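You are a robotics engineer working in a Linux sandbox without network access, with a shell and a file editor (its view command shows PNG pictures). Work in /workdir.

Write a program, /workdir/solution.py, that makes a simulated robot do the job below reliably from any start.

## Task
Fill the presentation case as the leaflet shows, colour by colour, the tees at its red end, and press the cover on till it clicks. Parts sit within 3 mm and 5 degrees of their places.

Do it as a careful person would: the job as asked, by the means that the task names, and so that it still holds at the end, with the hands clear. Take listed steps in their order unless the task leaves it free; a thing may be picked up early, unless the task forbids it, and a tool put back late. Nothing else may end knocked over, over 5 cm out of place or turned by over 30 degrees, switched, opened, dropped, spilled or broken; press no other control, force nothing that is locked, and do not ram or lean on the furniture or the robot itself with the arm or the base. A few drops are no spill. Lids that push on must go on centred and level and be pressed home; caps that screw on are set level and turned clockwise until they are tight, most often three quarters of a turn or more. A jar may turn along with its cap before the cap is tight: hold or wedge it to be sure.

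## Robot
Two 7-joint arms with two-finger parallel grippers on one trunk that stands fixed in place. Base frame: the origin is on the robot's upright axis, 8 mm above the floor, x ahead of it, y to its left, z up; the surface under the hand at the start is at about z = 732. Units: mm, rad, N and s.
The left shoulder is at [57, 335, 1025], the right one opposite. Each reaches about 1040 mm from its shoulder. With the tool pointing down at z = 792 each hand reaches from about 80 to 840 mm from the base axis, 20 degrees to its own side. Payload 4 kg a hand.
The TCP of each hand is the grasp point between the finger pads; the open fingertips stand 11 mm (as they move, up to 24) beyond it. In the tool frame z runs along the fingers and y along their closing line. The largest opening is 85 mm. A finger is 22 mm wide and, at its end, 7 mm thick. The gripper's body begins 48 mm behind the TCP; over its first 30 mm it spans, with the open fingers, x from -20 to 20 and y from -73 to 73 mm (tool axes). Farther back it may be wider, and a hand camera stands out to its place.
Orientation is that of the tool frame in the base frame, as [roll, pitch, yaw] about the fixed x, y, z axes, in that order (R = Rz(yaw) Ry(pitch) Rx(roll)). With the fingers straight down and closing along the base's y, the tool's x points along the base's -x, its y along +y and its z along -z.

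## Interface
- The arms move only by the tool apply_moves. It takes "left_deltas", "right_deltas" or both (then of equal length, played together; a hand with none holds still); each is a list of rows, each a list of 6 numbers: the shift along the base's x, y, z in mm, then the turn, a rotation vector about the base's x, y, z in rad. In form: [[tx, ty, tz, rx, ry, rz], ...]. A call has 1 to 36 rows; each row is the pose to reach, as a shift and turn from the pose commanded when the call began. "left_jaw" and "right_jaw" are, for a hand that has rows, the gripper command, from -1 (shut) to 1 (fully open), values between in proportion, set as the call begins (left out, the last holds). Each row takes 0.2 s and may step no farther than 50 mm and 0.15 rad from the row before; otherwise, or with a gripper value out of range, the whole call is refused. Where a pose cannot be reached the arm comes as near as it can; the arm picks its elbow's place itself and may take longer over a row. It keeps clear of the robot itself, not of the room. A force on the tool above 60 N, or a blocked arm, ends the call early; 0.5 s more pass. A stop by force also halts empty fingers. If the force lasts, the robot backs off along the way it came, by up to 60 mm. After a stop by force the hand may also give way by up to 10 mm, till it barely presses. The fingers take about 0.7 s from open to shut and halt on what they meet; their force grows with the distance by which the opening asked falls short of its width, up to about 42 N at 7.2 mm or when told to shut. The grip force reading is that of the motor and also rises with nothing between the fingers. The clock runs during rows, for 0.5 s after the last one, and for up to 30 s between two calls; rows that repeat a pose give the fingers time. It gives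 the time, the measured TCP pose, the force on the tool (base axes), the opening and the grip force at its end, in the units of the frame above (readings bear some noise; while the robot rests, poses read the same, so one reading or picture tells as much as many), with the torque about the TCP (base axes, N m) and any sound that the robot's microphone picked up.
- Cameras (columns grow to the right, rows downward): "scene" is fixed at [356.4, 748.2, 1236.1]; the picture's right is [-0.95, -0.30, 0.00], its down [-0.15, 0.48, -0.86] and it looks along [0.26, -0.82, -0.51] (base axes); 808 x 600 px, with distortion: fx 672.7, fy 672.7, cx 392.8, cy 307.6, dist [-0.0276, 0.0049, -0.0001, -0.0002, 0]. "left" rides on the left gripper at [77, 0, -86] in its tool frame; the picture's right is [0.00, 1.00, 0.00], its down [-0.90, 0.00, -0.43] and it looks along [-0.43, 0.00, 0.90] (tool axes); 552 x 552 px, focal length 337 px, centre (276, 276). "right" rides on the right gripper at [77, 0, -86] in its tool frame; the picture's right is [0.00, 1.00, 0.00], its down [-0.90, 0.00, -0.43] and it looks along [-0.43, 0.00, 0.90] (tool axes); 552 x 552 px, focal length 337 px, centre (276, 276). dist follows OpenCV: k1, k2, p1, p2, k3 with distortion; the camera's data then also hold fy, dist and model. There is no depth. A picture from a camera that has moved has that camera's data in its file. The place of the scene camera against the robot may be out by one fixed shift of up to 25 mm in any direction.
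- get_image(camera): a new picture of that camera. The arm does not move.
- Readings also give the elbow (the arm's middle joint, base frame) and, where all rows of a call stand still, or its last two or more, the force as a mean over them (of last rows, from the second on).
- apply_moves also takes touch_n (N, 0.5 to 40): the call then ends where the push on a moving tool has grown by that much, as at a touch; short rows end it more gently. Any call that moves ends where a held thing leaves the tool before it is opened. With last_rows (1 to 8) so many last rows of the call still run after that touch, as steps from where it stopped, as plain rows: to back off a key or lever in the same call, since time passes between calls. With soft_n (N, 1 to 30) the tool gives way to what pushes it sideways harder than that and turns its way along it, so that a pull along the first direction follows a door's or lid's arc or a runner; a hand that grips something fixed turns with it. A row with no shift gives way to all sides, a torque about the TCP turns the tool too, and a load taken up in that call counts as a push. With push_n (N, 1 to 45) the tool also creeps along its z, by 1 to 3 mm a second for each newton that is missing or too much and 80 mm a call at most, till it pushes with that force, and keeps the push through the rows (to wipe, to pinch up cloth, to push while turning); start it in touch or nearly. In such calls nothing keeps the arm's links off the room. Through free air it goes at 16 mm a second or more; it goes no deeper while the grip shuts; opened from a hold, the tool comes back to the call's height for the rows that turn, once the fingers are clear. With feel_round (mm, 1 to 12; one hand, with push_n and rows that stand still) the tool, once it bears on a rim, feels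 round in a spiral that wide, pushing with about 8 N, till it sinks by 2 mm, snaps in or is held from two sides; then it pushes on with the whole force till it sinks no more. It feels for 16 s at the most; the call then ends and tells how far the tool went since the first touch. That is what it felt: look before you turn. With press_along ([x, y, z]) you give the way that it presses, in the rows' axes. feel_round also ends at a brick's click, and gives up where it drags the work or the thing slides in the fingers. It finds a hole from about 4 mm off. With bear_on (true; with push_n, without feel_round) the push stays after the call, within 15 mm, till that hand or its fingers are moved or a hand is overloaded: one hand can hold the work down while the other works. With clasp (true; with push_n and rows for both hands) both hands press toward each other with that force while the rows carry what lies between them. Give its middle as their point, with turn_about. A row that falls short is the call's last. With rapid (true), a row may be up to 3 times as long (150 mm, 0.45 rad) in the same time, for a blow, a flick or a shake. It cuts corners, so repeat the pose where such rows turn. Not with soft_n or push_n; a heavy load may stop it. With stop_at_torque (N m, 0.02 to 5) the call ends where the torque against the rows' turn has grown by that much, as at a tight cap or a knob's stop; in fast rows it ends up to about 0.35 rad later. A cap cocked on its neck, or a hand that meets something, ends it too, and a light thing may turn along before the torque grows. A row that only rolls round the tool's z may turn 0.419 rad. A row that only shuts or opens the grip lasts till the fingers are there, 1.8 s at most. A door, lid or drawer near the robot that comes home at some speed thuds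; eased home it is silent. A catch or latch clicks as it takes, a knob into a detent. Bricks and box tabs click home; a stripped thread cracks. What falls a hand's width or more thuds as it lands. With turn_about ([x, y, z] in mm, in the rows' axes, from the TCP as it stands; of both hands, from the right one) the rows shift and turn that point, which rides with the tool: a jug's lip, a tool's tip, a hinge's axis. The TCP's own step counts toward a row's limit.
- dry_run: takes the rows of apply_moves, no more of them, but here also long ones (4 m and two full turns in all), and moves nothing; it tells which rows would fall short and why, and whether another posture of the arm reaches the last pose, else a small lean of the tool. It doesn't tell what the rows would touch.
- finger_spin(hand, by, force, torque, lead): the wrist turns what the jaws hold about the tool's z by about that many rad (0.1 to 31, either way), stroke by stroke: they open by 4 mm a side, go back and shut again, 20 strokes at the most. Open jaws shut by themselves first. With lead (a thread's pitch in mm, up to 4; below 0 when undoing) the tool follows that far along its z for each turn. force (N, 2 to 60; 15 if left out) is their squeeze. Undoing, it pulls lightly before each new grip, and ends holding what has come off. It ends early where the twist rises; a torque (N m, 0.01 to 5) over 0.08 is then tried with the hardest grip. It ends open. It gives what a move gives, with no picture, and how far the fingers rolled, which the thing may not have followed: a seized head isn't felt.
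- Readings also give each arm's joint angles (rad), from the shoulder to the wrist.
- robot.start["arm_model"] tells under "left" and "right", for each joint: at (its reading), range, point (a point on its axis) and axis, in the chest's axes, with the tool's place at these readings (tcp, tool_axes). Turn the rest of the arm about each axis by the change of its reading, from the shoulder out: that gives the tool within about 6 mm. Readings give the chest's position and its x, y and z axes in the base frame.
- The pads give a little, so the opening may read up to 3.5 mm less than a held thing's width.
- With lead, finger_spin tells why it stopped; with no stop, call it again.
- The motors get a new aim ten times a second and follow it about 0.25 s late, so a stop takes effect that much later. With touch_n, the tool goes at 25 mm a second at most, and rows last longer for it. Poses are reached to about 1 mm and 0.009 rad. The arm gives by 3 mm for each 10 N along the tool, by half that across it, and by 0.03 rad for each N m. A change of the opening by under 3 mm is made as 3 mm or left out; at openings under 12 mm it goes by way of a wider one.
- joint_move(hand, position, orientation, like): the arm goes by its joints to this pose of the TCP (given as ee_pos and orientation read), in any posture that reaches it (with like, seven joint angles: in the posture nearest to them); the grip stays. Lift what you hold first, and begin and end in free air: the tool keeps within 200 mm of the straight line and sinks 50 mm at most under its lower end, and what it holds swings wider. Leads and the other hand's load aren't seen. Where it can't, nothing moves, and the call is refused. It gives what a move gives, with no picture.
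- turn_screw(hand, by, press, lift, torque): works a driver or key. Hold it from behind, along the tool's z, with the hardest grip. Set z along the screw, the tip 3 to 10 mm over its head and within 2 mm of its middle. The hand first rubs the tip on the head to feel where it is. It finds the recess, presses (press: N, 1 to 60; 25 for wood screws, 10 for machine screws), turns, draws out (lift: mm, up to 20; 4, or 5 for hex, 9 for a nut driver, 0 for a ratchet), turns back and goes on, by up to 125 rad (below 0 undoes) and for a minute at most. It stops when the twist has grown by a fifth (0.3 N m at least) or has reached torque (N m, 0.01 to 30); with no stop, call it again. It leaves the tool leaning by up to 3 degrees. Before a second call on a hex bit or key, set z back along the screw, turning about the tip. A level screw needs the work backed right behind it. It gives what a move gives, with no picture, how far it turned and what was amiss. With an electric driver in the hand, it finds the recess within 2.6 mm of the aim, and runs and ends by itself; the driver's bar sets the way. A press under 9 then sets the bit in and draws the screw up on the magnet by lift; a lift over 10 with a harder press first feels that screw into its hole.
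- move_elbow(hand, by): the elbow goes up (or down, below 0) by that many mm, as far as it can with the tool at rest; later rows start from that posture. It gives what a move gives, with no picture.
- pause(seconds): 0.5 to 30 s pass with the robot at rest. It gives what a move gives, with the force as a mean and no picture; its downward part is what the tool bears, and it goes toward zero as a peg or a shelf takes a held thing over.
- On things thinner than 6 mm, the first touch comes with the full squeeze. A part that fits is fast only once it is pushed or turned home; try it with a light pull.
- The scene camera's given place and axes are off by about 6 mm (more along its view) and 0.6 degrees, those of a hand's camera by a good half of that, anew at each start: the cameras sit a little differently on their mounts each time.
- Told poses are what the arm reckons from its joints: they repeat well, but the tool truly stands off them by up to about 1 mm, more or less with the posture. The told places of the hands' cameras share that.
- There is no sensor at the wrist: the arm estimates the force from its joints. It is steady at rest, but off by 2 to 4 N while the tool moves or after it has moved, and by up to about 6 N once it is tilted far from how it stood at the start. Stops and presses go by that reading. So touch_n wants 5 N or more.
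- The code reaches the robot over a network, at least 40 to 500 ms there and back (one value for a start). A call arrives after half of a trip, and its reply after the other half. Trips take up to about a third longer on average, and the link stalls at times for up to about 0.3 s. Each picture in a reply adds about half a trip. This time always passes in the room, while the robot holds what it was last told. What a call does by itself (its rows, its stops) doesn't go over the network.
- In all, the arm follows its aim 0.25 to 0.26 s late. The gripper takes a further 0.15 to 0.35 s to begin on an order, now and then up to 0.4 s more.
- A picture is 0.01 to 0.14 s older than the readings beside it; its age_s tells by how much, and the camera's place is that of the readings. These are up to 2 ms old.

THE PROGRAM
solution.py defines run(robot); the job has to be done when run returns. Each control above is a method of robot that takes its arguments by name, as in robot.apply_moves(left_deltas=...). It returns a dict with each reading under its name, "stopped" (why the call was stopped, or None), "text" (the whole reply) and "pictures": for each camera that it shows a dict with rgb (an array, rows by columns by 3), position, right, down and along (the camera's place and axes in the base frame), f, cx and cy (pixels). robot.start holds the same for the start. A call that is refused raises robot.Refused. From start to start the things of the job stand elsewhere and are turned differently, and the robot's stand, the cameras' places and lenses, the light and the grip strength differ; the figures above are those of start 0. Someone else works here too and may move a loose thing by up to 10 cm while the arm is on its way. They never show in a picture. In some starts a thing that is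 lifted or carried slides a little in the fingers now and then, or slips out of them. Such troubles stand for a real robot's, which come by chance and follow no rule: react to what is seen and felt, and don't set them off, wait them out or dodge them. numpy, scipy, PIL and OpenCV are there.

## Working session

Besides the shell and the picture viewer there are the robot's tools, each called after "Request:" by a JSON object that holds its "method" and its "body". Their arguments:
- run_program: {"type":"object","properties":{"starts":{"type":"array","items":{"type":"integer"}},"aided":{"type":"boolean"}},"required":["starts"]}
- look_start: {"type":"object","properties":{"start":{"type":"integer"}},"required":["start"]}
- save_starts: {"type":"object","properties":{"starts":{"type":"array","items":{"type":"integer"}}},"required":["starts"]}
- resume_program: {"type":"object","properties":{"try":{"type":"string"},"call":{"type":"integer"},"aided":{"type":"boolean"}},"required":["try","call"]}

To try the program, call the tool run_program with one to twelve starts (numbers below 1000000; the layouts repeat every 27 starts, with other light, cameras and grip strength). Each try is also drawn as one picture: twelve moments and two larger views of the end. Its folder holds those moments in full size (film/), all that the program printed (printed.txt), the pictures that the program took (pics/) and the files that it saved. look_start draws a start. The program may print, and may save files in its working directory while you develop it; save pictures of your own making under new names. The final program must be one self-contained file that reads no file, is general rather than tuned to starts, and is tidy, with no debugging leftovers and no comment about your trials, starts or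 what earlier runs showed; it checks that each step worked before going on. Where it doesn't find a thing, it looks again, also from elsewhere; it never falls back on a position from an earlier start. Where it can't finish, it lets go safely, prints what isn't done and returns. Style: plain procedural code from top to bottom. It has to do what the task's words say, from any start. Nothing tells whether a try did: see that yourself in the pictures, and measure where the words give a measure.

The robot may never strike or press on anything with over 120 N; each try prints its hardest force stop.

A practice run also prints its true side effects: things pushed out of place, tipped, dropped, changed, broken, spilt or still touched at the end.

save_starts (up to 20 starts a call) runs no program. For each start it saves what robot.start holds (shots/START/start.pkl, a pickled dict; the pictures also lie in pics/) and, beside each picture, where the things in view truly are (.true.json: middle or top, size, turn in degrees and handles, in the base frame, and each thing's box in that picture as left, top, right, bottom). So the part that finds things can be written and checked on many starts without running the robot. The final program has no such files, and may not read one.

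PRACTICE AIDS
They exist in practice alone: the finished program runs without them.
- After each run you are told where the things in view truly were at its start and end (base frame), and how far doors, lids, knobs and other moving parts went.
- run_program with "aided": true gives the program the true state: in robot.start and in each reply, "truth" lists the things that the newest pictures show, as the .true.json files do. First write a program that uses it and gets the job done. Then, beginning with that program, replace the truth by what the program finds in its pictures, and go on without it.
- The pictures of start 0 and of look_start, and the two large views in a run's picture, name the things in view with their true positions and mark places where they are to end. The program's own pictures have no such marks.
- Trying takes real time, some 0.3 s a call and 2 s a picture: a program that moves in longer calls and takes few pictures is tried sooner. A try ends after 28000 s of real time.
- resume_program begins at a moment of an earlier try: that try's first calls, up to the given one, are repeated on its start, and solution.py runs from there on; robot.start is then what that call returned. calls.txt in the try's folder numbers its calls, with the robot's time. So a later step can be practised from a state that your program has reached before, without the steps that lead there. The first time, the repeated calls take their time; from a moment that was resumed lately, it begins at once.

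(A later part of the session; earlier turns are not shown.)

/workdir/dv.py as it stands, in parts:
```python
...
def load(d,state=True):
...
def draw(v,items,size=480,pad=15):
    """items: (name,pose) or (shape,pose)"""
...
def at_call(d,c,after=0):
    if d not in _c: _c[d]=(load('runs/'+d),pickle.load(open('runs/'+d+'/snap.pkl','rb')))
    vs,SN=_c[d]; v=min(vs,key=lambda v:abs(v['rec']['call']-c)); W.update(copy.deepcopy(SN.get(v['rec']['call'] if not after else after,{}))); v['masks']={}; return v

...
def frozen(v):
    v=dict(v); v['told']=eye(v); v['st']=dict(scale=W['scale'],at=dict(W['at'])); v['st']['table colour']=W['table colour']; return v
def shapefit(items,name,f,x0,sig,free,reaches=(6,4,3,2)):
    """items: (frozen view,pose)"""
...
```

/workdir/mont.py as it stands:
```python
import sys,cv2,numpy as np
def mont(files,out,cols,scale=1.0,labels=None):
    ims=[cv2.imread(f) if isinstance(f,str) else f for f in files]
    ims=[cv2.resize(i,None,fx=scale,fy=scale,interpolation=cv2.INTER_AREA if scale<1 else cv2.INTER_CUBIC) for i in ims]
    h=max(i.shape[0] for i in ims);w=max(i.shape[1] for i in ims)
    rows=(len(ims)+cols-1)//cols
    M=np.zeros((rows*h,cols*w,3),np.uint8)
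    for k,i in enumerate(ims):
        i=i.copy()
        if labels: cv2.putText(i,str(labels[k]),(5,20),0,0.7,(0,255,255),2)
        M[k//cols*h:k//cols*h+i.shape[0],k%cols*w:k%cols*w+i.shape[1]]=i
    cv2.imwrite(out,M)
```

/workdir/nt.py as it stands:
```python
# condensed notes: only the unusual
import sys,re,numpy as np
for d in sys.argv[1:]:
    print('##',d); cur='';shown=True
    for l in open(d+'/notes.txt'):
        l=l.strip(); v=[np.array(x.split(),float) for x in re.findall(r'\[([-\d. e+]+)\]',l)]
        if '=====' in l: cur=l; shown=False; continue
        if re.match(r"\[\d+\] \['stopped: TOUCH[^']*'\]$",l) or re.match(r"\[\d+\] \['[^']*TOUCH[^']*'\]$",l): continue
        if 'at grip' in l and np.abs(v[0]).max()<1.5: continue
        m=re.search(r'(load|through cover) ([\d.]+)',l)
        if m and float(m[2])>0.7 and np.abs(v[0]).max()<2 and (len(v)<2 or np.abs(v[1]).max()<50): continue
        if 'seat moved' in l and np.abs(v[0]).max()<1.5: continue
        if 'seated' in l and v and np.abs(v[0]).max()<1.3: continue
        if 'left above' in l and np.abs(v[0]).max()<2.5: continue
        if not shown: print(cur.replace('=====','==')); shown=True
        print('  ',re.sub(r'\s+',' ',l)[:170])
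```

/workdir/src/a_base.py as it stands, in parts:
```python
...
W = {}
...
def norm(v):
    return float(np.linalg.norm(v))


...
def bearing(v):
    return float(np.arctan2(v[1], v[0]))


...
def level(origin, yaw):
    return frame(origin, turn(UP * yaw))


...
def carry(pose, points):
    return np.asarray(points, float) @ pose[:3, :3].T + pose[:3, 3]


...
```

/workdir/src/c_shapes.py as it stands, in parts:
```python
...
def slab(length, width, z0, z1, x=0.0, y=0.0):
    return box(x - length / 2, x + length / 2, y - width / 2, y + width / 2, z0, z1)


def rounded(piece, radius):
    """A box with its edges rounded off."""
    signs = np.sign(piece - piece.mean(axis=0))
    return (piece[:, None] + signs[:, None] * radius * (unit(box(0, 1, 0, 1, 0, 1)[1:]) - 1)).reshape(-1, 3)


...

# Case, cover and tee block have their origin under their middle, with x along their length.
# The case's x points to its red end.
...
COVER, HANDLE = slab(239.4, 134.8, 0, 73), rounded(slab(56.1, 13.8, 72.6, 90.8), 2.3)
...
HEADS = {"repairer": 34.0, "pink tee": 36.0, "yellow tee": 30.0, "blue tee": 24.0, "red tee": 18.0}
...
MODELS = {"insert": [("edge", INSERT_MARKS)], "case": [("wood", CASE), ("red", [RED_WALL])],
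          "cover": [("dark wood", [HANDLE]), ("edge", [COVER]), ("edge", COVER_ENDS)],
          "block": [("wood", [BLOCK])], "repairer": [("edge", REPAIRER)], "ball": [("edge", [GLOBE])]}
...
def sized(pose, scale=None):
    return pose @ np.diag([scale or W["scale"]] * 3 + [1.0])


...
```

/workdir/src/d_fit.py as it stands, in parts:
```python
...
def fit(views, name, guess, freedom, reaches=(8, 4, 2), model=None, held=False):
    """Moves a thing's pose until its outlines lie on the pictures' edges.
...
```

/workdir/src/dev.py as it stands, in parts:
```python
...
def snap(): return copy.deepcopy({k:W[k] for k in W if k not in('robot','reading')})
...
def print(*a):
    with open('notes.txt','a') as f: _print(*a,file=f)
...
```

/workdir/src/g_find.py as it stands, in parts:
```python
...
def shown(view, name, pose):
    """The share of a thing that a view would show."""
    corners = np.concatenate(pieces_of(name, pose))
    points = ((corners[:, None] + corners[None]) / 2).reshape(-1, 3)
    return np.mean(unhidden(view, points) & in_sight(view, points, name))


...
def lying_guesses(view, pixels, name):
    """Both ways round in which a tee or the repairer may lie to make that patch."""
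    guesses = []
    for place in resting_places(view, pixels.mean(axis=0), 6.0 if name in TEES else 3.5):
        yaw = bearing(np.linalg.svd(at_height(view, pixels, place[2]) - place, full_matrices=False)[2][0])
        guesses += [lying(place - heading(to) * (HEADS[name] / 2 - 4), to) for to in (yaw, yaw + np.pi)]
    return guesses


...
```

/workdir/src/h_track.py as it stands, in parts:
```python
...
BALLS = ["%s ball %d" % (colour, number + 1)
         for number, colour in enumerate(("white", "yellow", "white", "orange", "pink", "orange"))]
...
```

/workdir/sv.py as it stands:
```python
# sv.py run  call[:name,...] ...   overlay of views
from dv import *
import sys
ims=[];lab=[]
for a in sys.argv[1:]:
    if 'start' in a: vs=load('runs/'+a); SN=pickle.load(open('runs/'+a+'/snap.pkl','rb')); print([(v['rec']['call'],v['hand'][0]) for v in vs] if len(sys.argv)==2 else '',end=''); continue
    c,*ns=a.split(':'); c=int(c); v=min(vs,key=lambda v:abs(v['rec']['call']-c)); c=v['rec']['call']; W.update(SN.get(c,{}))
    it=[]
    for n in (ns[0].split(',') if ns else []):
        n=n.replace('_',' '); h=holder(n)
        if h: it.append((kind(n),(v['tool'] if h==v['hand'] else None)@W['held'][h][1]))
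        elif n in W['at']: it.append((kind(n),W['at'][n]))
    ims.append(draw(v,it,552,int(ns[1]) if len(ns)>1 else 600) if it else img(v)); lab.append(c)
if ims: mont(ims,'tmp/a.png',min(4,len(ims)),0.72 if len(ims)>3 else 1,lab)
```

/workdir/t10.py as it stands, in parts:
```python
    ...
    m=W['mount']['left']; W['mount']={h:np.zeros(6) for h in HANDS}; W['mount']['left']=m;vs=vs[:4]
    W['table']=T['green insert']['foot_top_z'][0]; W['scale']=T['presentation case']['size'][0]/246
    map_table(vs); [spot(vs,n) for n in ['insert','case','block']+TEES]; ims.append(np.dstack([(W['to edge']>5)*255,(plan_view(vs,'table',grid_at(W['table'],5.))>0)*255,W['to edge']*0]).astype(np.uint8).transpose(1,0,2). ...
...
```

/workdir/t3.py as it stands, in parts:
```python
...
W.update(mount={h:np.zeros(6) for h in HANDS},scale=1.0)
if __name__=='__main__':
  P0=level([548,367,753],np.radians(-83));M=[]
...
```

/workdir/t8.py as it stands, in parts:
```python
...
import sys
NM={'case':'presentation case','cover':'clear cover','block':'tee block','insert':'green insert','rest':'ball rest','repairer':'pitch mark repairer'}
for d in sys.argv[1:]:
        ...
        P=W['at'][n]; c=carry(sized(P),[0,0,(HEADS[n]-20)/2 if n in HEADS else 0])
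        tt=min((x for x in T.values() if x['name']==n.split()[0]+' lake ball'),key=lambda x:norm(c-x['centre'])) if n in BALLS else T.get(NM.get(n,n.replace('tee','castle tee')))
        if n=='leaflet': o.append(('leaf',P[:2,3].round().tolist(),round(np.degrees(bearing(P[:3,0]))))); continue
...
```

```bash
cd /workdir && cat > sl.py <<'E'
# true slide of held things vs estimate
from dv import *
import sys
NM={'case':'presentation case','cover':'clear cover','block':'tee block','insert':'green insert','rest':'ball rest','repairer':'pitch mark repairer'}
def mid(n): return [0,0,(HEADS[n]-20)/2 if n in HEADS else {'insert':-1,'cover':45.4,'case':15,'block':12}.get(n,0)]
def tname(n): return n.split()[0]+' lake ball' if n in BALLS else NM.get(n,n.replace('tee','castle tee'))
def true_of(v,n,P):
    c=carry(sized(P),mid(n)); T=[t for t in v['rec']['truth'] or [] if t['name']==tname(n)]
    return (min(T,key=lambda t:norm(c-t['centre'])),c) if T else (None,c)
if __name__=='__main__':
  for d in sys.argv[1:]:
    vs=load(d); SN=pickle.load(open(d+'/snap.pkl','rb'))
    for v in vs:
        h=v['hand']; c=v['rec']['call']
        if h not in v['held']: continue
        n,g=v['held'][h]; t,c0=true_of(v,n,v['tool']@g)
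        if t is None or h not in SN.get(c,{'held':{}})['held']: continue
        c1=carry(sized(v['tool']@SN[c]['held'][h][1]),mid(n)); R=v['tool'][:3,:3]
        a,b=(t['centre']-c0)@R,(c1-c0)@R
        if max(np.abs(a).max(),np.abs(b).max())>1.7: print(d[5:],c,n,'true',a.round(1),'est',b.round(1),'tilt',t.get('tilt'),'w',v['width'])
E
python3 sl.py runs/016_start[079] runs/013* runs/01[012]*; python3 sv.py 016_start0 173:pink_tee:40 186:yellow_tee:40 267:cover 016_start7 169:pink_tee:40 290:cover,case 302:cover
```

```text
## runs/016_start0
26 == insert 48.5
   49 seat moved [ 0.26 -1.51 -0.25]
   59 seated insert [-1.91 0.3 -0.53]
158 == pink tee 301.5
   167 load 0.69 [ 1.32 -0.19 -1.15] [ 1.9 -6.69 0.07]
   173 seated pink tee None
178 == yellow tee 345.0
   186 load 0.88 [ 2.28 -0.08 -3.29] [ 1.15 -16.19 0.19]
   188 left above [0.62 0.06 4.56] [ 0.7 -0.6 1. ]
192 == blue tee 374.0
   202 handover [665. 50. 807.] 0.95 [ 0.09 -0.24 0.53] [-0. -0.02 0. ]
   211 load 0.84 [ 0.49 0.42 -0.93] [ 3.48 53.09 -2.96]
217 == red tee 428.8
   230 handover [670. 35. 807.] 0.94 [ 0.38 -0.73 0.4 ] [ 0. -0.03 -0. ]
247 == cover 499.3
   256 load 0.83 [-2.08 -0.82 0.92] [ 7.23 -1.72 0.15]
   256 seat moved [-0.9 0.11 1.7 ]
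   262 left above [-0.27 -0.39 -3.91] [-0.4 -1.6 -1.2]
   [263] ['heard: snap']
   263 pressed [ 0.32 -0.35 -5.22] {'snap'}
   267 seated cover [-1.05 0.02 -4.88]
   273 at grip right [-0.24 0.86 -7.06] lean 0.0
   Trying again: the fingers missed the cover
   280 at grip right [ 0.19 0.28 -6.77] lean 0.0
   Trying again: the fingers missed the cover
   287 at grip right [-0.29 -0.28 -6.91] lean 0.0
   Trying again: the fingers missed the cover
   294 at grip right [-0.06 -0.04 -6.95] lean 0.0
   Trying again: the fingers missed the cover
   301 at grip right [-0.14 0.53 -7.1 ] lean 0.0
   Trying again: the fingers missed the cover
   308 at grip right [ 0.26 -0.65 -6.94] lean 0.0
   Trying again: the fingers missed the cover
   315 at grip right [-0.22 -0.31 -7.05] lean 0.0
   Trying again: the fingers missed the cover
   322 at grip right [ 0.17 0.8 -6.68] lean 0.0
   Trying again: the fingers missed the cover
   Giving up: the cover could not be put in its place
   Not in place: cover
   326 END 643.9
## runs/016_start7
   26 not seen red tee
160 == pink tee 363.0
   169 load 0.82 [ 3.34 0.06 -5.18] [ 9.69 -32.81 0.07]
   171 left above [-0.64 0.1 6.57] [-0.5 1.1 0.9]
175 == yellow tee 400.8
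   184 load 0.82 [ 2.59 0.37 -2.8 ] [ 6.11 -14.38 0.25]
   186 left above [0.07 0.54 3.87] [0.5 0.4 2.1]
190 == blue tee 436.6
   Trying again: the fingers missed the blue tee
   224 handover [560. 170. 808.53] 0.95 [ 0.49 -0.24 1.14] [-0. -0. -0.]
239 == red tee 568.7
   262 handover [570. 165. 808.53] 0.97 [0.9 0.61 1.34] [ 0. -0.01 0. ]
280 == cover 681.4
   290 load 0.58 [-0.65 -1.51 -1.58] [ 9.75 -19.4 7.59]
   290 through cover 0.78 [ 1.95 -2.12 1.08]
   290 seat moved [ 1.95 -2.12 1.08]
   [298] ['heard: snap']
   298 pressed [ 0.45 2.09 -4.1 ] {'snap'}
   302 seated cover [ 1.06 -2.51 -4.62]
   309 at grip left [ 0.02 -0.51 -6.67] lean 0.0
   Trying again: the fingers missed the cover
   319 at grip right [-0.04 1. -6.62] lean 0.0
   Trying again: the fingers missed the cover
   326 at grip right [-0.19 0.07 -6.6 ] lean 0.0
   Trying again: the fingers missed the cover
   333 at grip right [-0.15 -0.51 -6.96] lean 0.0
   Trying again: the fingers missed the cover
   340 at grip right [-0.15 0.49 -6.47] lean 0.0
   Trying again: the fingers missed the cover
   347 at grip right [ 0.38 0.06 -6.82] lean 0.0
   Trying again: the fingers missed the cover
   354 at grip right [ 0.53 0.92 -6.93] lean 0.0
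   Trying again: the fingers missed the cover
   361 at grip right [-0.07 -0.01 -6.69] lean 0.0
   Trying again: the fingers missed the cover
   Giving up: the cover could not be put in its place
   Not in place: insert, cover
   365 END 892.9
## runs/016_start9
74 == yellow ball 2 133.6
   83 load 0.96 [-0.25 -0.53 -3.03] [0. 0. 0.]
89 == white ball 1 166.6
   97 load 0.98 [-0.17 0.1 -2.86] [0. 0. 0.]
174 == yellow tee 332.6
   182 load 0.7 [0.12 0.23 0.24] [11.12 8.23 0.17]
202 == red tee 390.1
   210 load 0.87 [ 1.85 0.6 -3.18] [ 4.17 -11.82 -0.07]
   212 left above [-0.12 0.56 2.75] [-0.7 0. 3.5]
   218 seated insert [-1.38 0.4 -0.72]
218 == cover 420.8
   226 load 0.76 [-0.23 0.32 3.13] [ 5.81 10.23 0.07]
   226 through cover 0.95 [-0.21 0.44 2.08]
   226 seat moved [-0.21 0.44 2.08]
   232 left above [ 0.34 -0.34 -3.72] [ 0.4 -0.8 5.2]
   [233] ['heard: snap']
   233 pressed [ 1.64 0.6 -5.6 ] {'snap'}
   237 seated cover [-2.4 -0.19 -4.43]
   248 at grip right [ 0.41 0.06 -6.04] lean 0.0
   Trying again: the fingers missed the cover
   Trying again: the cover was not seen under the hand
   Trying again: the cover is not where it was
   270 through cover 0.46 [ 0.55 -1.02 -0.12]
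   Trying again: the insert is nowhere to be seen
   300 through cover 0.45 [-0.52 -0.04 -0.02]
   Trying again: the insert is nowhere to be seen
   330 through cover 0.42 [-1.14 0.8 0.06]
   Trying again: the insert is nowhere to be seen
   360 through cover 0.46 [-0.18 -0.15 0.07]
   Trying again: the insert is nowhere to be seen
   390 through cover 0.48 [-1.38 1.38 -0.3 ]
   Trying again: the insert is nowhere to be seen
   Giving up: the cover could not be put in its place
   Not in place: insert, cover
   422 END 909.0
## runs/013_start0
   insert 45.3
   load insert 1.0 [ 0.23 -0.74 -0.63] [ 2.42 0.27 -4.37] 11.7 [ 0.2 0.2 -1.9]
   base moved [ 4.15 -1.27 -0.05]
   ease True [ 1. -0.1 -1.6] [ 0.28 -0.36 0.34]
   ease True [ 0.1 0.9 -0.8] [0.48 0.15 0.24]
   ease True [ 2.1 0. -0.7] [-0.61 -0.1 -0.49]
   ease True [ 1.2 -0.9 -0.9] [0. 0.18 0.31]
   placed right [ 0.98 0.16 -0.7 ]
   repairer 102.4
   load repairer 0.71 [0.02 0.5 0.62] [ 4.57 -31.8 1.76] 6.9 [0. 0.8 0.3]
   base moved [-0.04 0.07 0.05]
   placed right [ 1.76 -0.13 -0.34]
   yellow ball 2 130.0
   load yellow ball 2 0.98 [-0.69 0.04 1.39] [0. 0. 0.] 41.1 [ 0.6 -0.3 -0.1]
   base moved [ 0.85 -0.11 0.09]
   placed left [-0.42 -0.19 0.16]
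   white ball 1 161.9
   load white ball 1 0.88 [-0.4 -0.16 0.15] [0. 0. 0.] 41.1 [-0.2 -0.3 0. ]
   base moved [-0.21 0.04 0.27]
   placed left [ 0.04 -0.37 0.51]
   white ball 3 188.2
   load white ball 3 0.92 [-0.69 0.22 0.29] [0. 0. 0.] 41.1 [ 0.8 0.3 -0.1]
   base moved [-0.11 0.03 -0.05]
   placed left [ 0.02 -0.38 0.66]
   pink ball 5 215.0
   load pink ball 5 0.96 [-0.19 0.26 1.28] [0. 0. 0.] 41.1 [-0.2 -0.6 -0.3]
   base moved [ 0.28 -0.17 -0.07]
   placed left [-0.34 -0.45 1. ]
   orange ball 4 242.0
   load orange ball 4 0.99 [-0.32 0.13 0.74] [0. 0. 0.] 41.1 [-1.3 -0.2 -0.4]
   base moved [-0.26 -0.11 0.03]
   placed left [0.41 0.02 0.89]
   orange ball 6 270.3
   load orange ball 6 0.98 [-0.17 0.21 0.67] [0. 0. 0.] 40.8 [ 1. -0.4 -0.1]
   base moved [-0.05 0.25 -0.16]
   placed left [ 0.22 -0.06 1.01]
   pink tee 298.8
   load pink tee 0.51 [ 0.65 -0.07 0.21] [-6.87 25.17 -0.64] 11.1 [ 0.4 -0.2 -0.6]
   base moved [-0.69 0.1 -0.1 ]
   placed right [ 0.48 -0.3 0.23]
   yellow tee 332.6
   load yellow tee 0.88 [ 0.54 -0.28 -0.48] [-2.83 2.54 0.28] 11.7 [-0.1 0.2 0.6]
   base moved [ 0.58 -0.68 0.11]
   placed right [-0.55 -0.11 0.76]
   blue tee 362.5
   load blue tee 0.7 [-0.02 -3.1 -0.21] [ -0.08 -4.1 -26.9 ] 4.8 [1.4 0.8 0.4]
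   handover [675. 55. 807.21] 0.8625 [0.17 2.43 0.53]
   [231] ['heard: thud', 'stopped in row 6 (left hand): the held thing left the tool']
   the blue tee has left the fingers
   load blue tee 0.98 [ 0.18 0.23 -0.21] [-0. 26.89 -2.91] 4.5 [-0.7 -0.6 0. ]
   handover [675. 55. 807.21] 0.9074074074074074 [ 0.5 -0.84 0.53]
   load blue tee 1.0 [ 0.85 -0.19 0.41] [1.16 4.28 0.7 ] 11.1 [ 1.1 -0.6 2.2]
   base moved [-0.73 -0. -0.29]
   placed right [ 0.22 -0.73 1.46]
   red tee 471.9
   load red tee 0.9 [ 0.55 -0.54 0.42] [0.01 2.66 3.82] 4.8 [ 1.1 -0.5 0.6]
   handover [675. 55. 807.21] 0.9411764705882353 [ 0.36 -1.05 -0.1 ]
   load red tee 0.8 [-0.92 -0.32 -0.01] [-5.61 -5.64 -0.04] 11.7 [ 1. -0.3 -0.8]
   base moved [ 0.56 -0.07 0.25]
   placed left [ 1.06 -0.11 0.42]
   cover 531.1
   load cover 0.78 [-0.54 -0.88 0.46] [10.42 -3.19 0.2 ] 13.5 [ 1.4 -1.7 -1.6]
   load cover 0.77 [-0.27 0.04 -0.11] [ 1.44 0.66 -1.63] 13.5 [ 2. -1.9 -1.4]
   load cover 0.79 [ 0.17 -0.32 -0.39] [ 0.58 -1.71 -0.86] 13.5 [ 0.5 -0.2 -2. ]
   [316] ['heard: thud', 'stopped in row 15 (right hand): the held thing left the tool']
   the cover has left the fingers
   load cover 0.78 [-0.56 -1.41 0.3 ] [ 9.22 -1.12 -1.53] 13.5 [-0.3 -0.8 -2.2]
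   load cover 0.77 [-0.08 -0.13 -0.4 ] [ 2.28 -0.45 0.74] 13.5 [ 0.8 -0.4 -2.6]
   load cover 0.78 [-0.03 -0.14 -0.13] [ 0.34 1.25 -0.02] 13.5 [ 1. 1.2 -3.1]
   no clear view of the insert
   load cover 0.78 [0.58 0.04 0.2 ] [-0.89 -0.46 -0.68] 13.5 [ 1.7 0. -3.4]
   load cover 0.79 [-0.46 0.22 0.11] [-1.35 -0.49 1.01] 13.5 [ 0.4 -0.5 -1.7]
   load cover 0.81 [ 0.23 -0.28 -0.08] [ 2.24 1.03 -0.94] 13.5 [ 0.4 -1.5 -2.7]
   no clear view of the insert
   load cover 0.77 [-0.05 0.21 0. ] [-2.52 0.17 -0.66] 13.5 [ 0.9 0. -2.6]
   load cover 0.6 [ 2.35 -3.1 4.99] [37.98 10.49 -3.12] 13.5 [ 0.9 0.3 -2.2]
   load cover 0.63 [1.54 0.05 1.26] [ 4.38 12.25 -4.08] 13.5 [ 1.2 -0.7 -1.5]
   no clear view of the insert
   load cover 0.6 [ 1.17 -0.82 0.08] [ 7.49 15.66 -9.61] 13.5 [ 1.2 -0.4 -2.6]
   load cover 0.63 [-0.26 -0.31 0.33] [ 1.04 -2.77 2.01] 13.5 [ 1.3 0.4 -2.7]
   load cover 0.6 [ 0.27 0.49 -0.27] [-1.42 -1.55 -0.83] 13.5 [ 2. 0.4 -3.4]
   no clear view of the insert
## runs/013_start4
   insert 44.0
   load insert 0.92 [ 0.35 1.16 -0.03] [5.49 2.25 2.63] 11.9 [-0.9 -0.2 0.9]
   base moved [ 0.04 -0.91 0.01]
   ease True [-3.3 -2.5 1.4] [ 0.12 -0.15 -0.39]
   ease True [-0.1 -0.1 -0.3] [0.3 0.13 0.71]
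   ease True [-1. -0.2 -0.3] [-0.85 0.04 0.21]
   ease True [-1.5 -1.1 0. ] [-0.18 -0.16 0.11]
   placed left [0.61 0.31 0.94]
   repairer 102.3
   load repairer 0.77 [-0.33 1.33 0.22] [ -3.01 -17.92 3.84] 6.9 [ 1.3 -1. 0.4]
   base moved [ 0.04 -0.28 -1.19]
   placed right None
   yellow ball 2 129.0
   load yellow ball 2 0.94 [-0.53 0.11 0.61] [0. 0. 0.] 42.2 [ 0.2 -0.5 0.4]
   base moved [-0.21 0.31 0.17]
   placed left [-0.48 -0.08 -0.05]
   white ball 1 160.2
   load white ball 1 0.96 [-0.64 -0.46 0.99] [0. 0. 0.] 42.2 [ 0.2 -1.9 0.9]
   base moved [-0.45 -0.05 -0.82]
   placed left [-0.08 0.03 0.17]
   white ball 3 186.4
   load white ball 3 0.96 [-0.16 0.49 -0.06] [0. 0. 0.] 42.2 [-0.8 1.8 0. ]
   base moved [-0.29 0.42 -0.08]
   placed left [ 0.21 -0.14 0.03]
   pink ball 5 212.8
   load pink ball 5 1.0 [ 0.32 0.66 -0.35] [0. 0. 0.] 42.2 [-0.9 0.4 -0.1]
   base moved [ 1.32 -0.79 0.98]
   placed left [-0.09 0.61 -0.06]
   orange ball 4 240.2
   load orange ball 4 0.93 [0.15 0.51 0.77] [0. 0. 0.] 42.2 [0.3 0.7 0.3]
   base moved [-0.32 0.6 -0.72]
   placed left [-0.18 0.24 0.42]
   orange ball 6 267.9
   load orange ball 6 0.99 [-0.09 0.42 -3.54] [0. 0. 0.] 42.2 [-0.5 -0.9 -0.3]
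   base moved [-0.8 0.07 -0.26]
   placed left [ 0.09 -0.38 0.56]
   pink tee 296.1
   load pink tee 0.52 [ 0.08 -0.85 0.22] [14.39 -2.92 -0.01] 11.6 [ 0.7 -0.7 2.6]
   base moved [ 0.44 -0.92 0.96]
   placed right None
   yellow tee 327.9
   load yellow tee 0.85 [ 0.55 -0.83 -0.12] [7.84 8.97 0. ] 11.6 [ 0.9 -2.7 0.7]
   base moved [-0.47 -0.7 0.88]
   placed right [-0.09 -0.18 1.79]
   blue tee 356.1
   the blue tee was not under the hand
   the blue tee was not under the hand
   the blue tee was not under the hand
   the blue tee was not under the hand
   the blue tee was not under the hand
   red tee 384.9
   at grip right [ 0.43 -0.09 22.04] [-1.6 -1.7 2.3] 0.0
   the fingers missed the red tee
   no hand can get at the red tee
   no hand can get at the red tee
   no hand can get at the red tee
   no hand can get at the red tee
   cover 395.1
   load cover 0.77 [-2.37 -0.45 -1.84] [ 3.4 -22.68 6.58] 13.9 [-0.1 -1.7 -1.1]
   load cover 0.72 [ 0.09 -0.06 -0.79] [ 3.04 -5.06 2.91] 13.9 [ 0.5 -1.1 -1.2]
   load cover 0.73 [ 0.12 -0.25 -0.1 ] [3.41 0.42 0.49] 13.9 [-0.4 -1.8 -0.9]
   no clear view of the insert
   load cover 0.67 [0.48 0.87 0.99] [-7.32 11.22 -5.65] 13.9 [-0.1 -2.5 -1.3]
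   load cover 0.69 [ 0.02 -0.13 -0.35] [-1.05 -3.07 1.09] 13.9 [ 0.5 -2.1 -0.6]
   load cover 0.22 [ 2.53 0.21 -1.15] [ -0.12 -24.38 -18.8 ] 13.9 [-0.2 0.1 -0.4]
   no clear view of the insert
   load cover 0.22 [ 3.52 -0.79 0.9 ] [ 8.59 -0.13 -12.8 ] 13.9 [-0.9 -0.1 -1.2]
   load cover 0.27 [ 3.33 -0.56 -0.12] [ -3.64 -11.98 0.73] 13.9 [-1.1 -1.2 -1.5]
   load cover 0.27 [ 5.5 -0.2 -0.96] [-4.62 0.93 0.22] 13.9 [-0.1 -1. -1. ]
   no clear view of the insert
   load cover 0.26 [ 2.3 -0.91 -0.23] [ 11.31 -38.23 -22.11] 13.9 [-0.1 -2.2 -1.6]
   load cover 0.24 [ 3.18 -0.64 -0.08] [ 7.48 -26.94 -20.22] 13.9 [-0.5 -2.4 -0.6]
   load cover 0.16 [-0.56 -0.57 1.18] [ 1.64 -25.34 10.03] 13.9 [-0.7 -1.8 -2.5]
   no clear view of the insert
   load cover 0.13 [-0.06 0.55 1.07] [-2.48 25.84 -6.23] 13.9 [ 0.4 -0.7 -3.2]
   load cover 0.15 [-0.36 1.81 1.57] [-16.49 44.54 -8.29] 13.9 [-1. -2. -2.3]
   [327] ['heard: thud', 'stopped in row 14 (right hand): the held thing left the tool']
   the cover has left the fingers
## runs/010_start9
## 016_start0Traceback (most recent call last):
  File "/workdir/sl.py", line 2, in <module>
    from dv import *
  File "/workdir/dv.py", line 1, in <module>
    from solution import *
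  File "/workdir/solution.py", line 10, in <module>
    from scipy.ndimage import gaussian_filter1d
    from ._support_alternative_backends import *
    from scipy._lib._array_api import (
        is_cupy, is_jax, scipy_namespace_for, SCIPY_ARRAY_API
    )
    from scipy._lib.array_api_compat import (
    ...<11 lines>...
    )
    from numpy import *  # noqa: F403  # pyright: ignore[reportWildcardImportFromLibrary]
    ^^^^^^^^^^^^^^^^^^^
  File "<frozen importlib._bootstrap>", line 1418, in _handle_fromlist
  File "<frozen importlib._bootstrap>", line 1420, in _handle_fromlist
    import numpy.testing as testing
    from ._private import extbuild
    import pathlib
    from ._local import *
    import ntpath
  File "<frozen importlib._bootstrap>", line 1360, in _find_and_load
  File "<frozen importlib._bootstrap>", line 1331, in _find_and_load_unlocked
  File "<frozen importlib._bootstrap>", line 935, in _load_unlocked
  File "<frozen importlib._bootstrap>", line 1176, in exec_module
  File "<frozen ntpath>", line 172, in <module>
  File "/workdir/nt.py", line 5, in <module>
    for l in open(d+'/notes.txt'):
             ~~~~^^^^^^^^^^^^^^^^
FileNotFoundError: [Errno 2] No such file or directory: 'runs/010_start9/notes.txt'
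Traceback (most recent call last):
  File "/workdir/sv.py", line 2, in <module>
    from dv import *
  File "/workdir/dv.py", line 1, in <module>
    from solution import *
  File "/workdir/solution.py", line 10, in <module>
    from scipy.ndimage import gaussian_filter1d
  File "/workdir/nt.py", line 5, in <module>
    for l in open(d+'/notes.txt'):
             ~~~~^^^^^^^^^^^^^^^^
FileNotFoundError: [Errno 2] No such file or directory: '016_start0/notes.txt'
```

View /workdir/tmp/a.png

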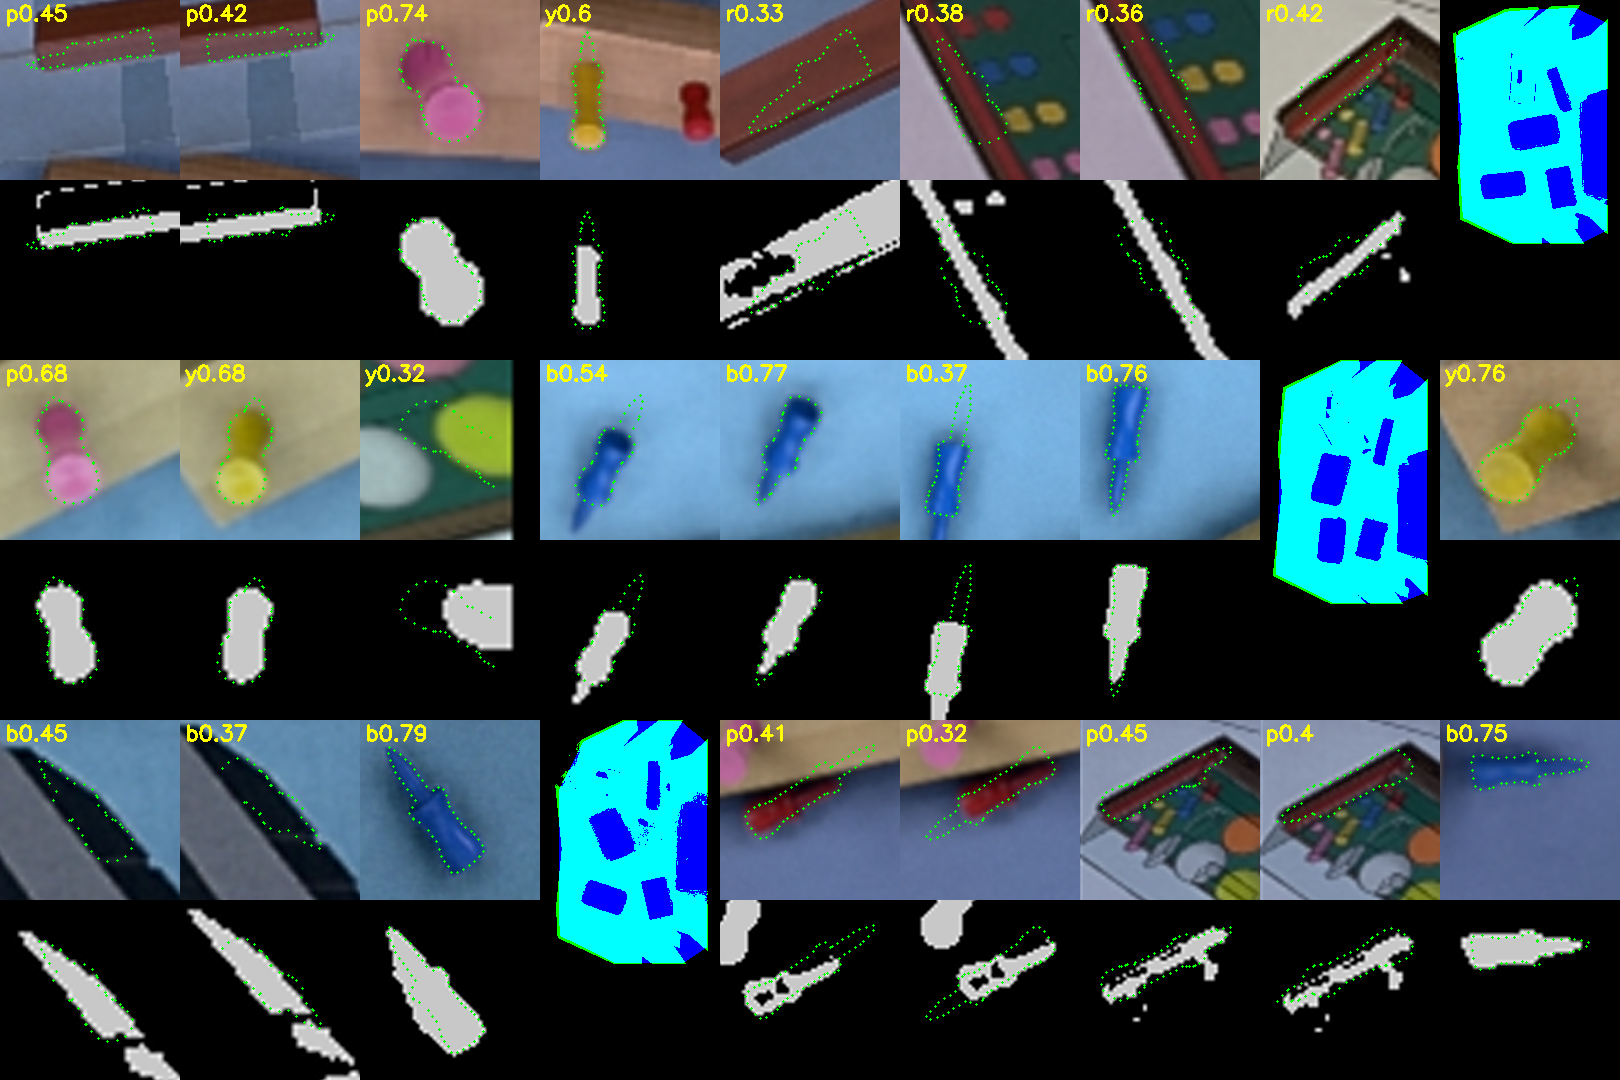

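```bash
cd /workdir && mv nt.py brief.py; rm -rf __pycache__ tmp/a.png; python3 sl.py runs/016_start[079] runs/013* 2>&1 | cut -c1-150 | head -50; python3 sv.py 016_start0 173:pink_tee:40 186:yellow_tee:40 267:cover 016_start7 169:pink_tee:40 290:cover,case 302:cover 2>&1 | tail -3
```

```text
016_start0 186 yellow tee true [0.2 0.4 0.7] est [ 2.4 -0.1 -3.3] tilt 1 w 11.7
016_start0 256 cover true [-0.6  0.5 -2.2] est [-2.  -0.5  0.9] tilt 0 w 13.5
016_start7 169 pink tee true [ 0.7 -0.3  0.1] est [ 3.6  0.1 -5.2] tilt 0 w 11.6
016_start7 184 yellow tee true [0.1 0.6 2. ] est [ 2.7  0.4 -2.8] tilt 1 w 11.6
016_start7 290 cover true [ 1.4 -0.4 -2.6] est [ 0.2 -1.1 -1.6] tilt 0 w 13.5
016_start9 83 yellow ball 2 true [ 1.  -0.3 -3.8] est [-0.2 -0.5 -3. ] tilt 19 w 39.1
016_start9 97 white ball 1 true [ 0.3 -0.2 -3.4] est [-0.2  0.1 -2.9] tilt 25 w 39.1
016_start9 125 pink ball 5 true [ 0.5 -0.1 -2.5] est [-0.7 -0.4 -1.9] tilt 32 w 39.1
016_start9 168 pink tee true [-0.4 -1.2 -0.9] est [ 0.9  0.1 -1.8] tilt 1 w 11.0
016_start9 210 red tee true [-1.3  0.   0.2] est [ 1.8  0.6 -3.2] tilt 0 w 10.6
016_start9 226 cover true [-2.4 -0.   1. ] est [-0.7  0.6  3.1] tilt 0 w 12.9
016_start9 270 cover true [-0.3 -0.4 -1.7] est [0.6 0.3 0.3] tilt 0 w 12.9
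016_start9 272 cover true [-1.2 -0.7 -2.1] est [0. 0. 0.] tilt 5 w 12.9
016_start9 275 cover true [ 0.9 -0.6 -2.4] est [0. 0. 0.] tilt 0 w 12.9
016_start9 285 cover true [-0.7 -0.3 -2.7] est [0. 0. 0.] tilt 1 w 12.9
016_start9 287 cover true [-1.  -1.7 -2.5] est [0. 0. 0.] tilt 0 w 12.9
016_start9 295 cover true [-0.3 -1.6 -2.4] est [0. 0. 0.] tilt 0 w 12.9
016_start9 297 cover true [-0.6 -1.6 -2.6] est [0. 0. 0.] tilt 6 w 12.9
016_start9 300 cover true [-0.7 -0.7 -2.1] est [-0.2 -0.1  0.1] tilt 1 w 12.9
016_start9 302 cover true [-0.9 -0.  -2.1] est [0. 0. 0.] tilt 5 w 12.9
016_start9 305 cover true [ 1.1 -0.4 -2.2] est [0. 0. 0.] tilt 0 w 12.9
016_start9 315 cover true [-0.6 -1.1 -2.6] est [0. 0. 0.] tilt 0 w 12.9
016_start9 317 cover true [-1.1 -1.4 -2.5] est [0. 0. 0.] tilt 0 w 12.9
016_start9 325 cover true [-0.2 -1.3 -2.3] est [0. 0. 0.] tilt 0 w 12.9
016_start9 327 cover true [-0.3 -1.3 -2.4] est [0. 0. 0.] tilt 6 w 12.9
016_start9 330 cover true [-0.1 -1.3 -3.5] est [ 0.7  0.  -0.7] tilt 1 w 12.9
016_start9 355 cover true [-0.8 -1.3 -1.7] est [0. 0. 0.] tilt 0 w 12.9
016_start9 362 cover true [-1.8 -0.9 -2. ] est [0. 0. 0.] tilt 4 w 12.9
016_start9 365 cover true [ 1.2 -0.4 -3.1] est [0. 0. 0.] tilt 0 w 12.9
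016_start9 375 cover true [-0.1 -1.  -2.9] est [0. 0. 0.] tilt 0 w 12.9
016_start9 377 cover true [-1.1 -1.7 -2.4] est [0. 0. 0.] tilt 0 w 12.9
016_start9 385 cover true [-0.7 -1.3 -2.4] est [0. 0. 0.] tilt 0 w 12.9
016_start9 387 cover true [-0.1 -1.  -2.3] est [0. 0. 0.] tilt 6 w 12.9
016_start9 390 cover true [-1.2 -0.9 -2.4] est [-0.  -0.4 -0.5] tilt 1 w 12.9
016_start9 392 cover true [-2.   0.5 -1.8] est [0. 0. 0.] tilt 5 w 12.9
016_start9 395 cover true [ 1.1  0.4 -1.9] est [0. 0. 0.] tilt 0 w 12.9
016_start9 405 cover true [-0.7 -0.3 -2.2] est [0. 0. 0.] tilt 0 w 12.9
016_start9 407 cover true [-0.7 -1.1 -2.3] est [0. 0. 0.] tilt 0 w 12.9
016_start9 415 cover true [-0.6 -0.5 -2.2] est [0. 0. 0.] tilt 0 w 12.9
016_start9 417 cover true [-1.5 -1.  -1.9] est [0. 0. 0.] tilt 6 w 12.9
013_start0 36 insert true [3.6 0.5 0.3] est [ 0.2 -0.7 -0.6] tilt 0 w 11.7
013_start0 219 blue tee true [-0.3 -0.3 -0.2] est [-0.  -3.1 -0.2] tilt 45 w 4.8
013_start0 303 cover true [ 0.1  0.5 -1.8] est [-0.4 -0.4  0.5] tilt 0 w 13.5
013_start0 309 cover true [ 0.5  0.8 -3. ] est [-0.3  0.1 -0.1] tilt 1 w 13.5
013_start0 315 cover true [ 0.8  0.4 -2.6] est [ 0.2 -0.3 -0.4] tilt 1 w 13.5
013_start0 327 cover true [ 0.2  0.5 -2.1] est [-0.5 -1.   0.3] tilt 0 w 13.5
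013_start0 333 cover true [ 0.6  0.6 -3.2] est [-0.1 -0.  -0.4] tilt 1 w 13.5
013_start0 339 cover true [ 0.4  1.3 -3.1] est [-0.1 -0.1 -0.1] tilt 1 w 13.5
013_start0 345 cover true [ 0.9  0.4 -2. ] est [ 0.6 -0.   0.2] tilt 1 w 13.5
013_start0 351 cover true [-0.2  1.  -2.5] est [-0.4  0.2  0.1] tilt 1 w 13.5
```

View /workdir/tmp/a.png

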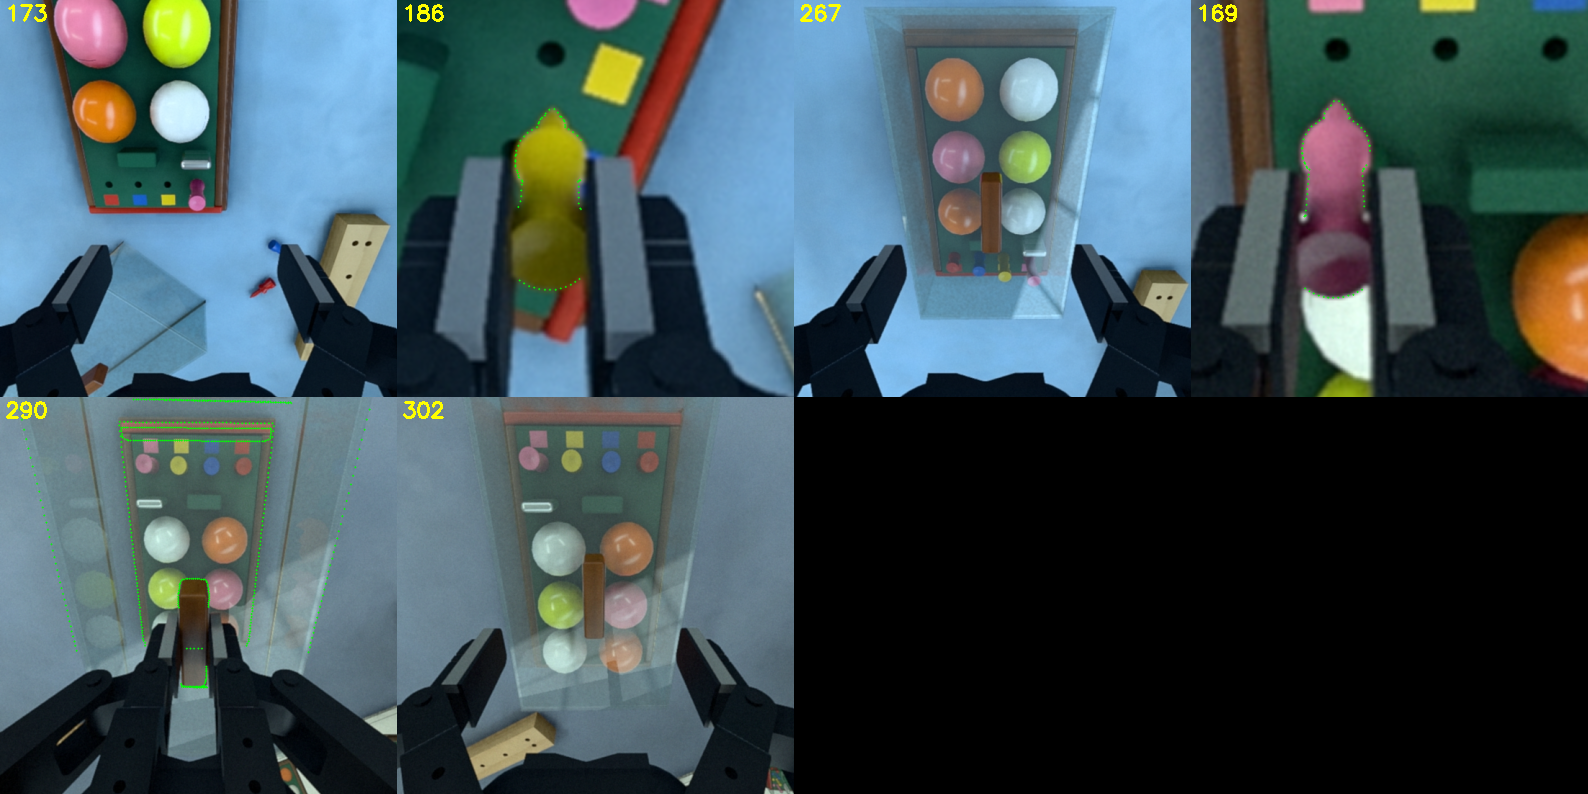

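```bash
cd /workdir && cat > t10.py <<'E'
from sl import *
for d in ['016_start0','016_start7','016_start9']:
    at_call(d,1); vs=_c[d][0] if 0 else __import__('dv')._c[d][0]
    k=0
    for v in vs:
        c=v['rec']['call']; at_call(d,c)
        if 'cover' not in W['at'] or c<30: continue
        P=W['at']['cover']; t,m=true_of(v,'cover',P)
        if t is None or shown(v,'cover',P)<0.5 or norm((v['tool']-P)[:2,3])>150: continue
        k+=1
        if k==1: print(t,W['scale'],W['table'])
        if k<5: print(d,c,(m-t['centre']).round(1),round(P[2,3]-W['table'],1),t['foot_top_z'],round(np.degrees(bearing(P[:3,0]))-t['yaw'],1))
E
python3 t10.py 2>&1 | tail -20
```

```text
{'name': 'clear cover', 'centre': [497.0, -330.0, 776.0], 'size': [231.0, 131.0, 88.0], 'yaw': -121.0, 'tilt': 0, 'foot_top_z': [732.0, 820.0]} 0.96480728503195 732.0027503818393
016_start0 178 [-0.4 -0.3 -0.3] -0.1 [732.0, 820.0] 0.1
016_start0 250 [-1.  -0.4 -2.2] -2.0 [732.0, 820.0] 0.5
016_start0 271 [  2.2  -9.8 -12.4] -0.2 [744.0, 832.0] 0.1
016_start0 278 [  2.2  -9.7 -12.2] 0.0 [744.0, 832.0] 0.1
{'name': 'clear cover', 'centre': [563.0, -292.0, 779.0], 'size': [236.0, 134.0, 90.0], 'yaw': 55.0, 'tilt': 0, 'foot_top_z': [734.0, 823.0]} 0.9867609157626971 733.532199615626
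016_start7 284 [-0.6 -0.7 -3.3] -2.7 [734.0, 823.0] -179.8
016_start7 307 [  7.5  -1.5 -12.6] 0.1 [746.0, 835.0] -179.5
016_start7 317 [  6.8  -2.8 -12.2] 0.5 [746.0, 835.0] -179.5
016_start7 324 [  2.5  -1.  -12.3] 0.4 [746.0, 835.0] -179.7
{'name': 'clear cover', 'centre': [561.0, -233.0, 783.0], 'size': [222.0, 126.0, 84.0], 'yaw': -86.0, 'tilt': 0, 'foot_top_z': [741.0, 825.0]} 0.9279593158275099 740.6377018362002
016_start9 220 [0.8 2.1 0.3] 0.6 [741.0, 825.0] 0.5
016_start9 243 [-1.7 -6.5 -7.7] 3.5 [752.0, 836.0] -0.2
016_start9 246 [  1.5   1.6 -10. ] 1.3 [752.0, 836.0] 0.1
016_start9 256 [  7.3  10.  -10.8] 0.4 [752.0, 836.0] -0.4
```

```bash
cd /workdir && cat > t10.py <<'E'
from sl import *
items=[];ims=[]
for d,cs in {'016_start0':(250,267,271),'016_start7':(284,302,317),'016_start9':(220,237,246)}.items():
    for c in cs:
        v=at_call(d,c); t=[t for t in v['rec']['truth'] if t['name']=='clear cover'][0]
        z=W['table']+(12*W['scale'] if t['foot_top_z'][0]>W['table']+5 else 0)
        P=level(t['centre'][:2]+[z],np.radians(t['yaw']))
        Q,s=fit([v],'cover',P,[2,2,0,0,0,.02],(5,3,2))
        o=[(fit([v],'cover',Q,[2,2,3,0,0,.02],(5,3,2),[m])[0]-P)[:3,3].round(1) for m in MODELS['cover'][:2]]
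        print(d,c,(Q-P)[:3,3],round(s,2),o)
        items.append((frozen(v),Q))
        if c in(250,267,284,220): ims+=[draw(v,[('cover',Q)],400),draw(v,[([HANDLE],Q)],400)]
mont(ims[::2]+ims[1::2],'tmp/a.png',4)
f=lambda x:[("dark wood",[rounded(slab(x[0],x[1],x[7],x[2]),x[3])]),("edge",[slab(x[4],x[5],0,x[6])])]
print(*shapefit(items,'cover',f,[56.1,13.8,90.8,2.3,239.4,134.8,73,72.6],[1,1,.1,1,2,2,1,.3],[.5,.5,.01,0,0,.01]),sep='\n')
E
python3 t10.py 2>&1 | tail -22
```

```text
016_start0 250 [-0.26  0.62  0.  ] 0.7 [array([-0.8, -0.2, -0.9]), array([-1. , -0.2, -2.6])]
016_start0 267 [ 0.07 -0.73  0.  ] 0.69 [array([-0.2,  0.1, -0.3]), array([-0.7, -0.3, -2.7])]
016_start0 271 [-0.18 -0.03  0.  ] 0.76 [array([ 0. , -0.2, -0.5]), array([-0.8, -0.6, -2.8])]
016_start7 284 [0.04 0.41 0.  ] 0.59 [array([-0.3, -0.1, -1.6]), array([-0. ,  0.3, -2. ])]
016_start7 302 [-0.82  0.04  0.  ] 0.71 [array([-0. , -0.2, -0.2]), array([-0.4, -0.7, -2. ])]
016_start7 317 [-1.04  0.1   0.  ] 0.69 [array([-0.4, -0.7,  0.4]), array([-0.2, -0.6, -2.7])]
016_start9 220 [ 1.06 -0.37  0.  ] 0.65 [array([ 0.9,  0.9, -0.3]), array([ 0.5,  1. , -2. ])]
016_start9 237 [0.98 1.2  0.  ] 0.81 [array([-0.1,  1.4,  0.5]), array([ 0.7,  1.5, -1.6])]
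016_start9 246 [0.45 1.56 0.  ] 0.82 [array([-0.4,  1.6,  1.2]), array([ 0.3,  1.8, -1.3])]
rms 0.43931136073848953
[ 56.29  13.66  90.81   2.45 238.92 134.16  71.06  72.48]
[[  0.93  -0.08  -0.     0.     0.     5.29]
 [ -0.64  -0.5   -0.     0.     0.    -4.17]
 [ -0.04  -0.19  -0.     0.     0.   -10.35]
 [ -0.24  -0.09   0.     0.     0.     5.04]
 [ -0.77   0.07  -0.     0.     0.     1.61]
 [ -0.96   0.36  -0.     0.     0.     6.93]
 [ -1.44  -0.11   0.     0.     0.    -0.46]
 [ -0.51  -0.03   0.     0.     0.     1.44]
 [ -0.42  -0.04   0.     0.     0.    -2.09]]
```

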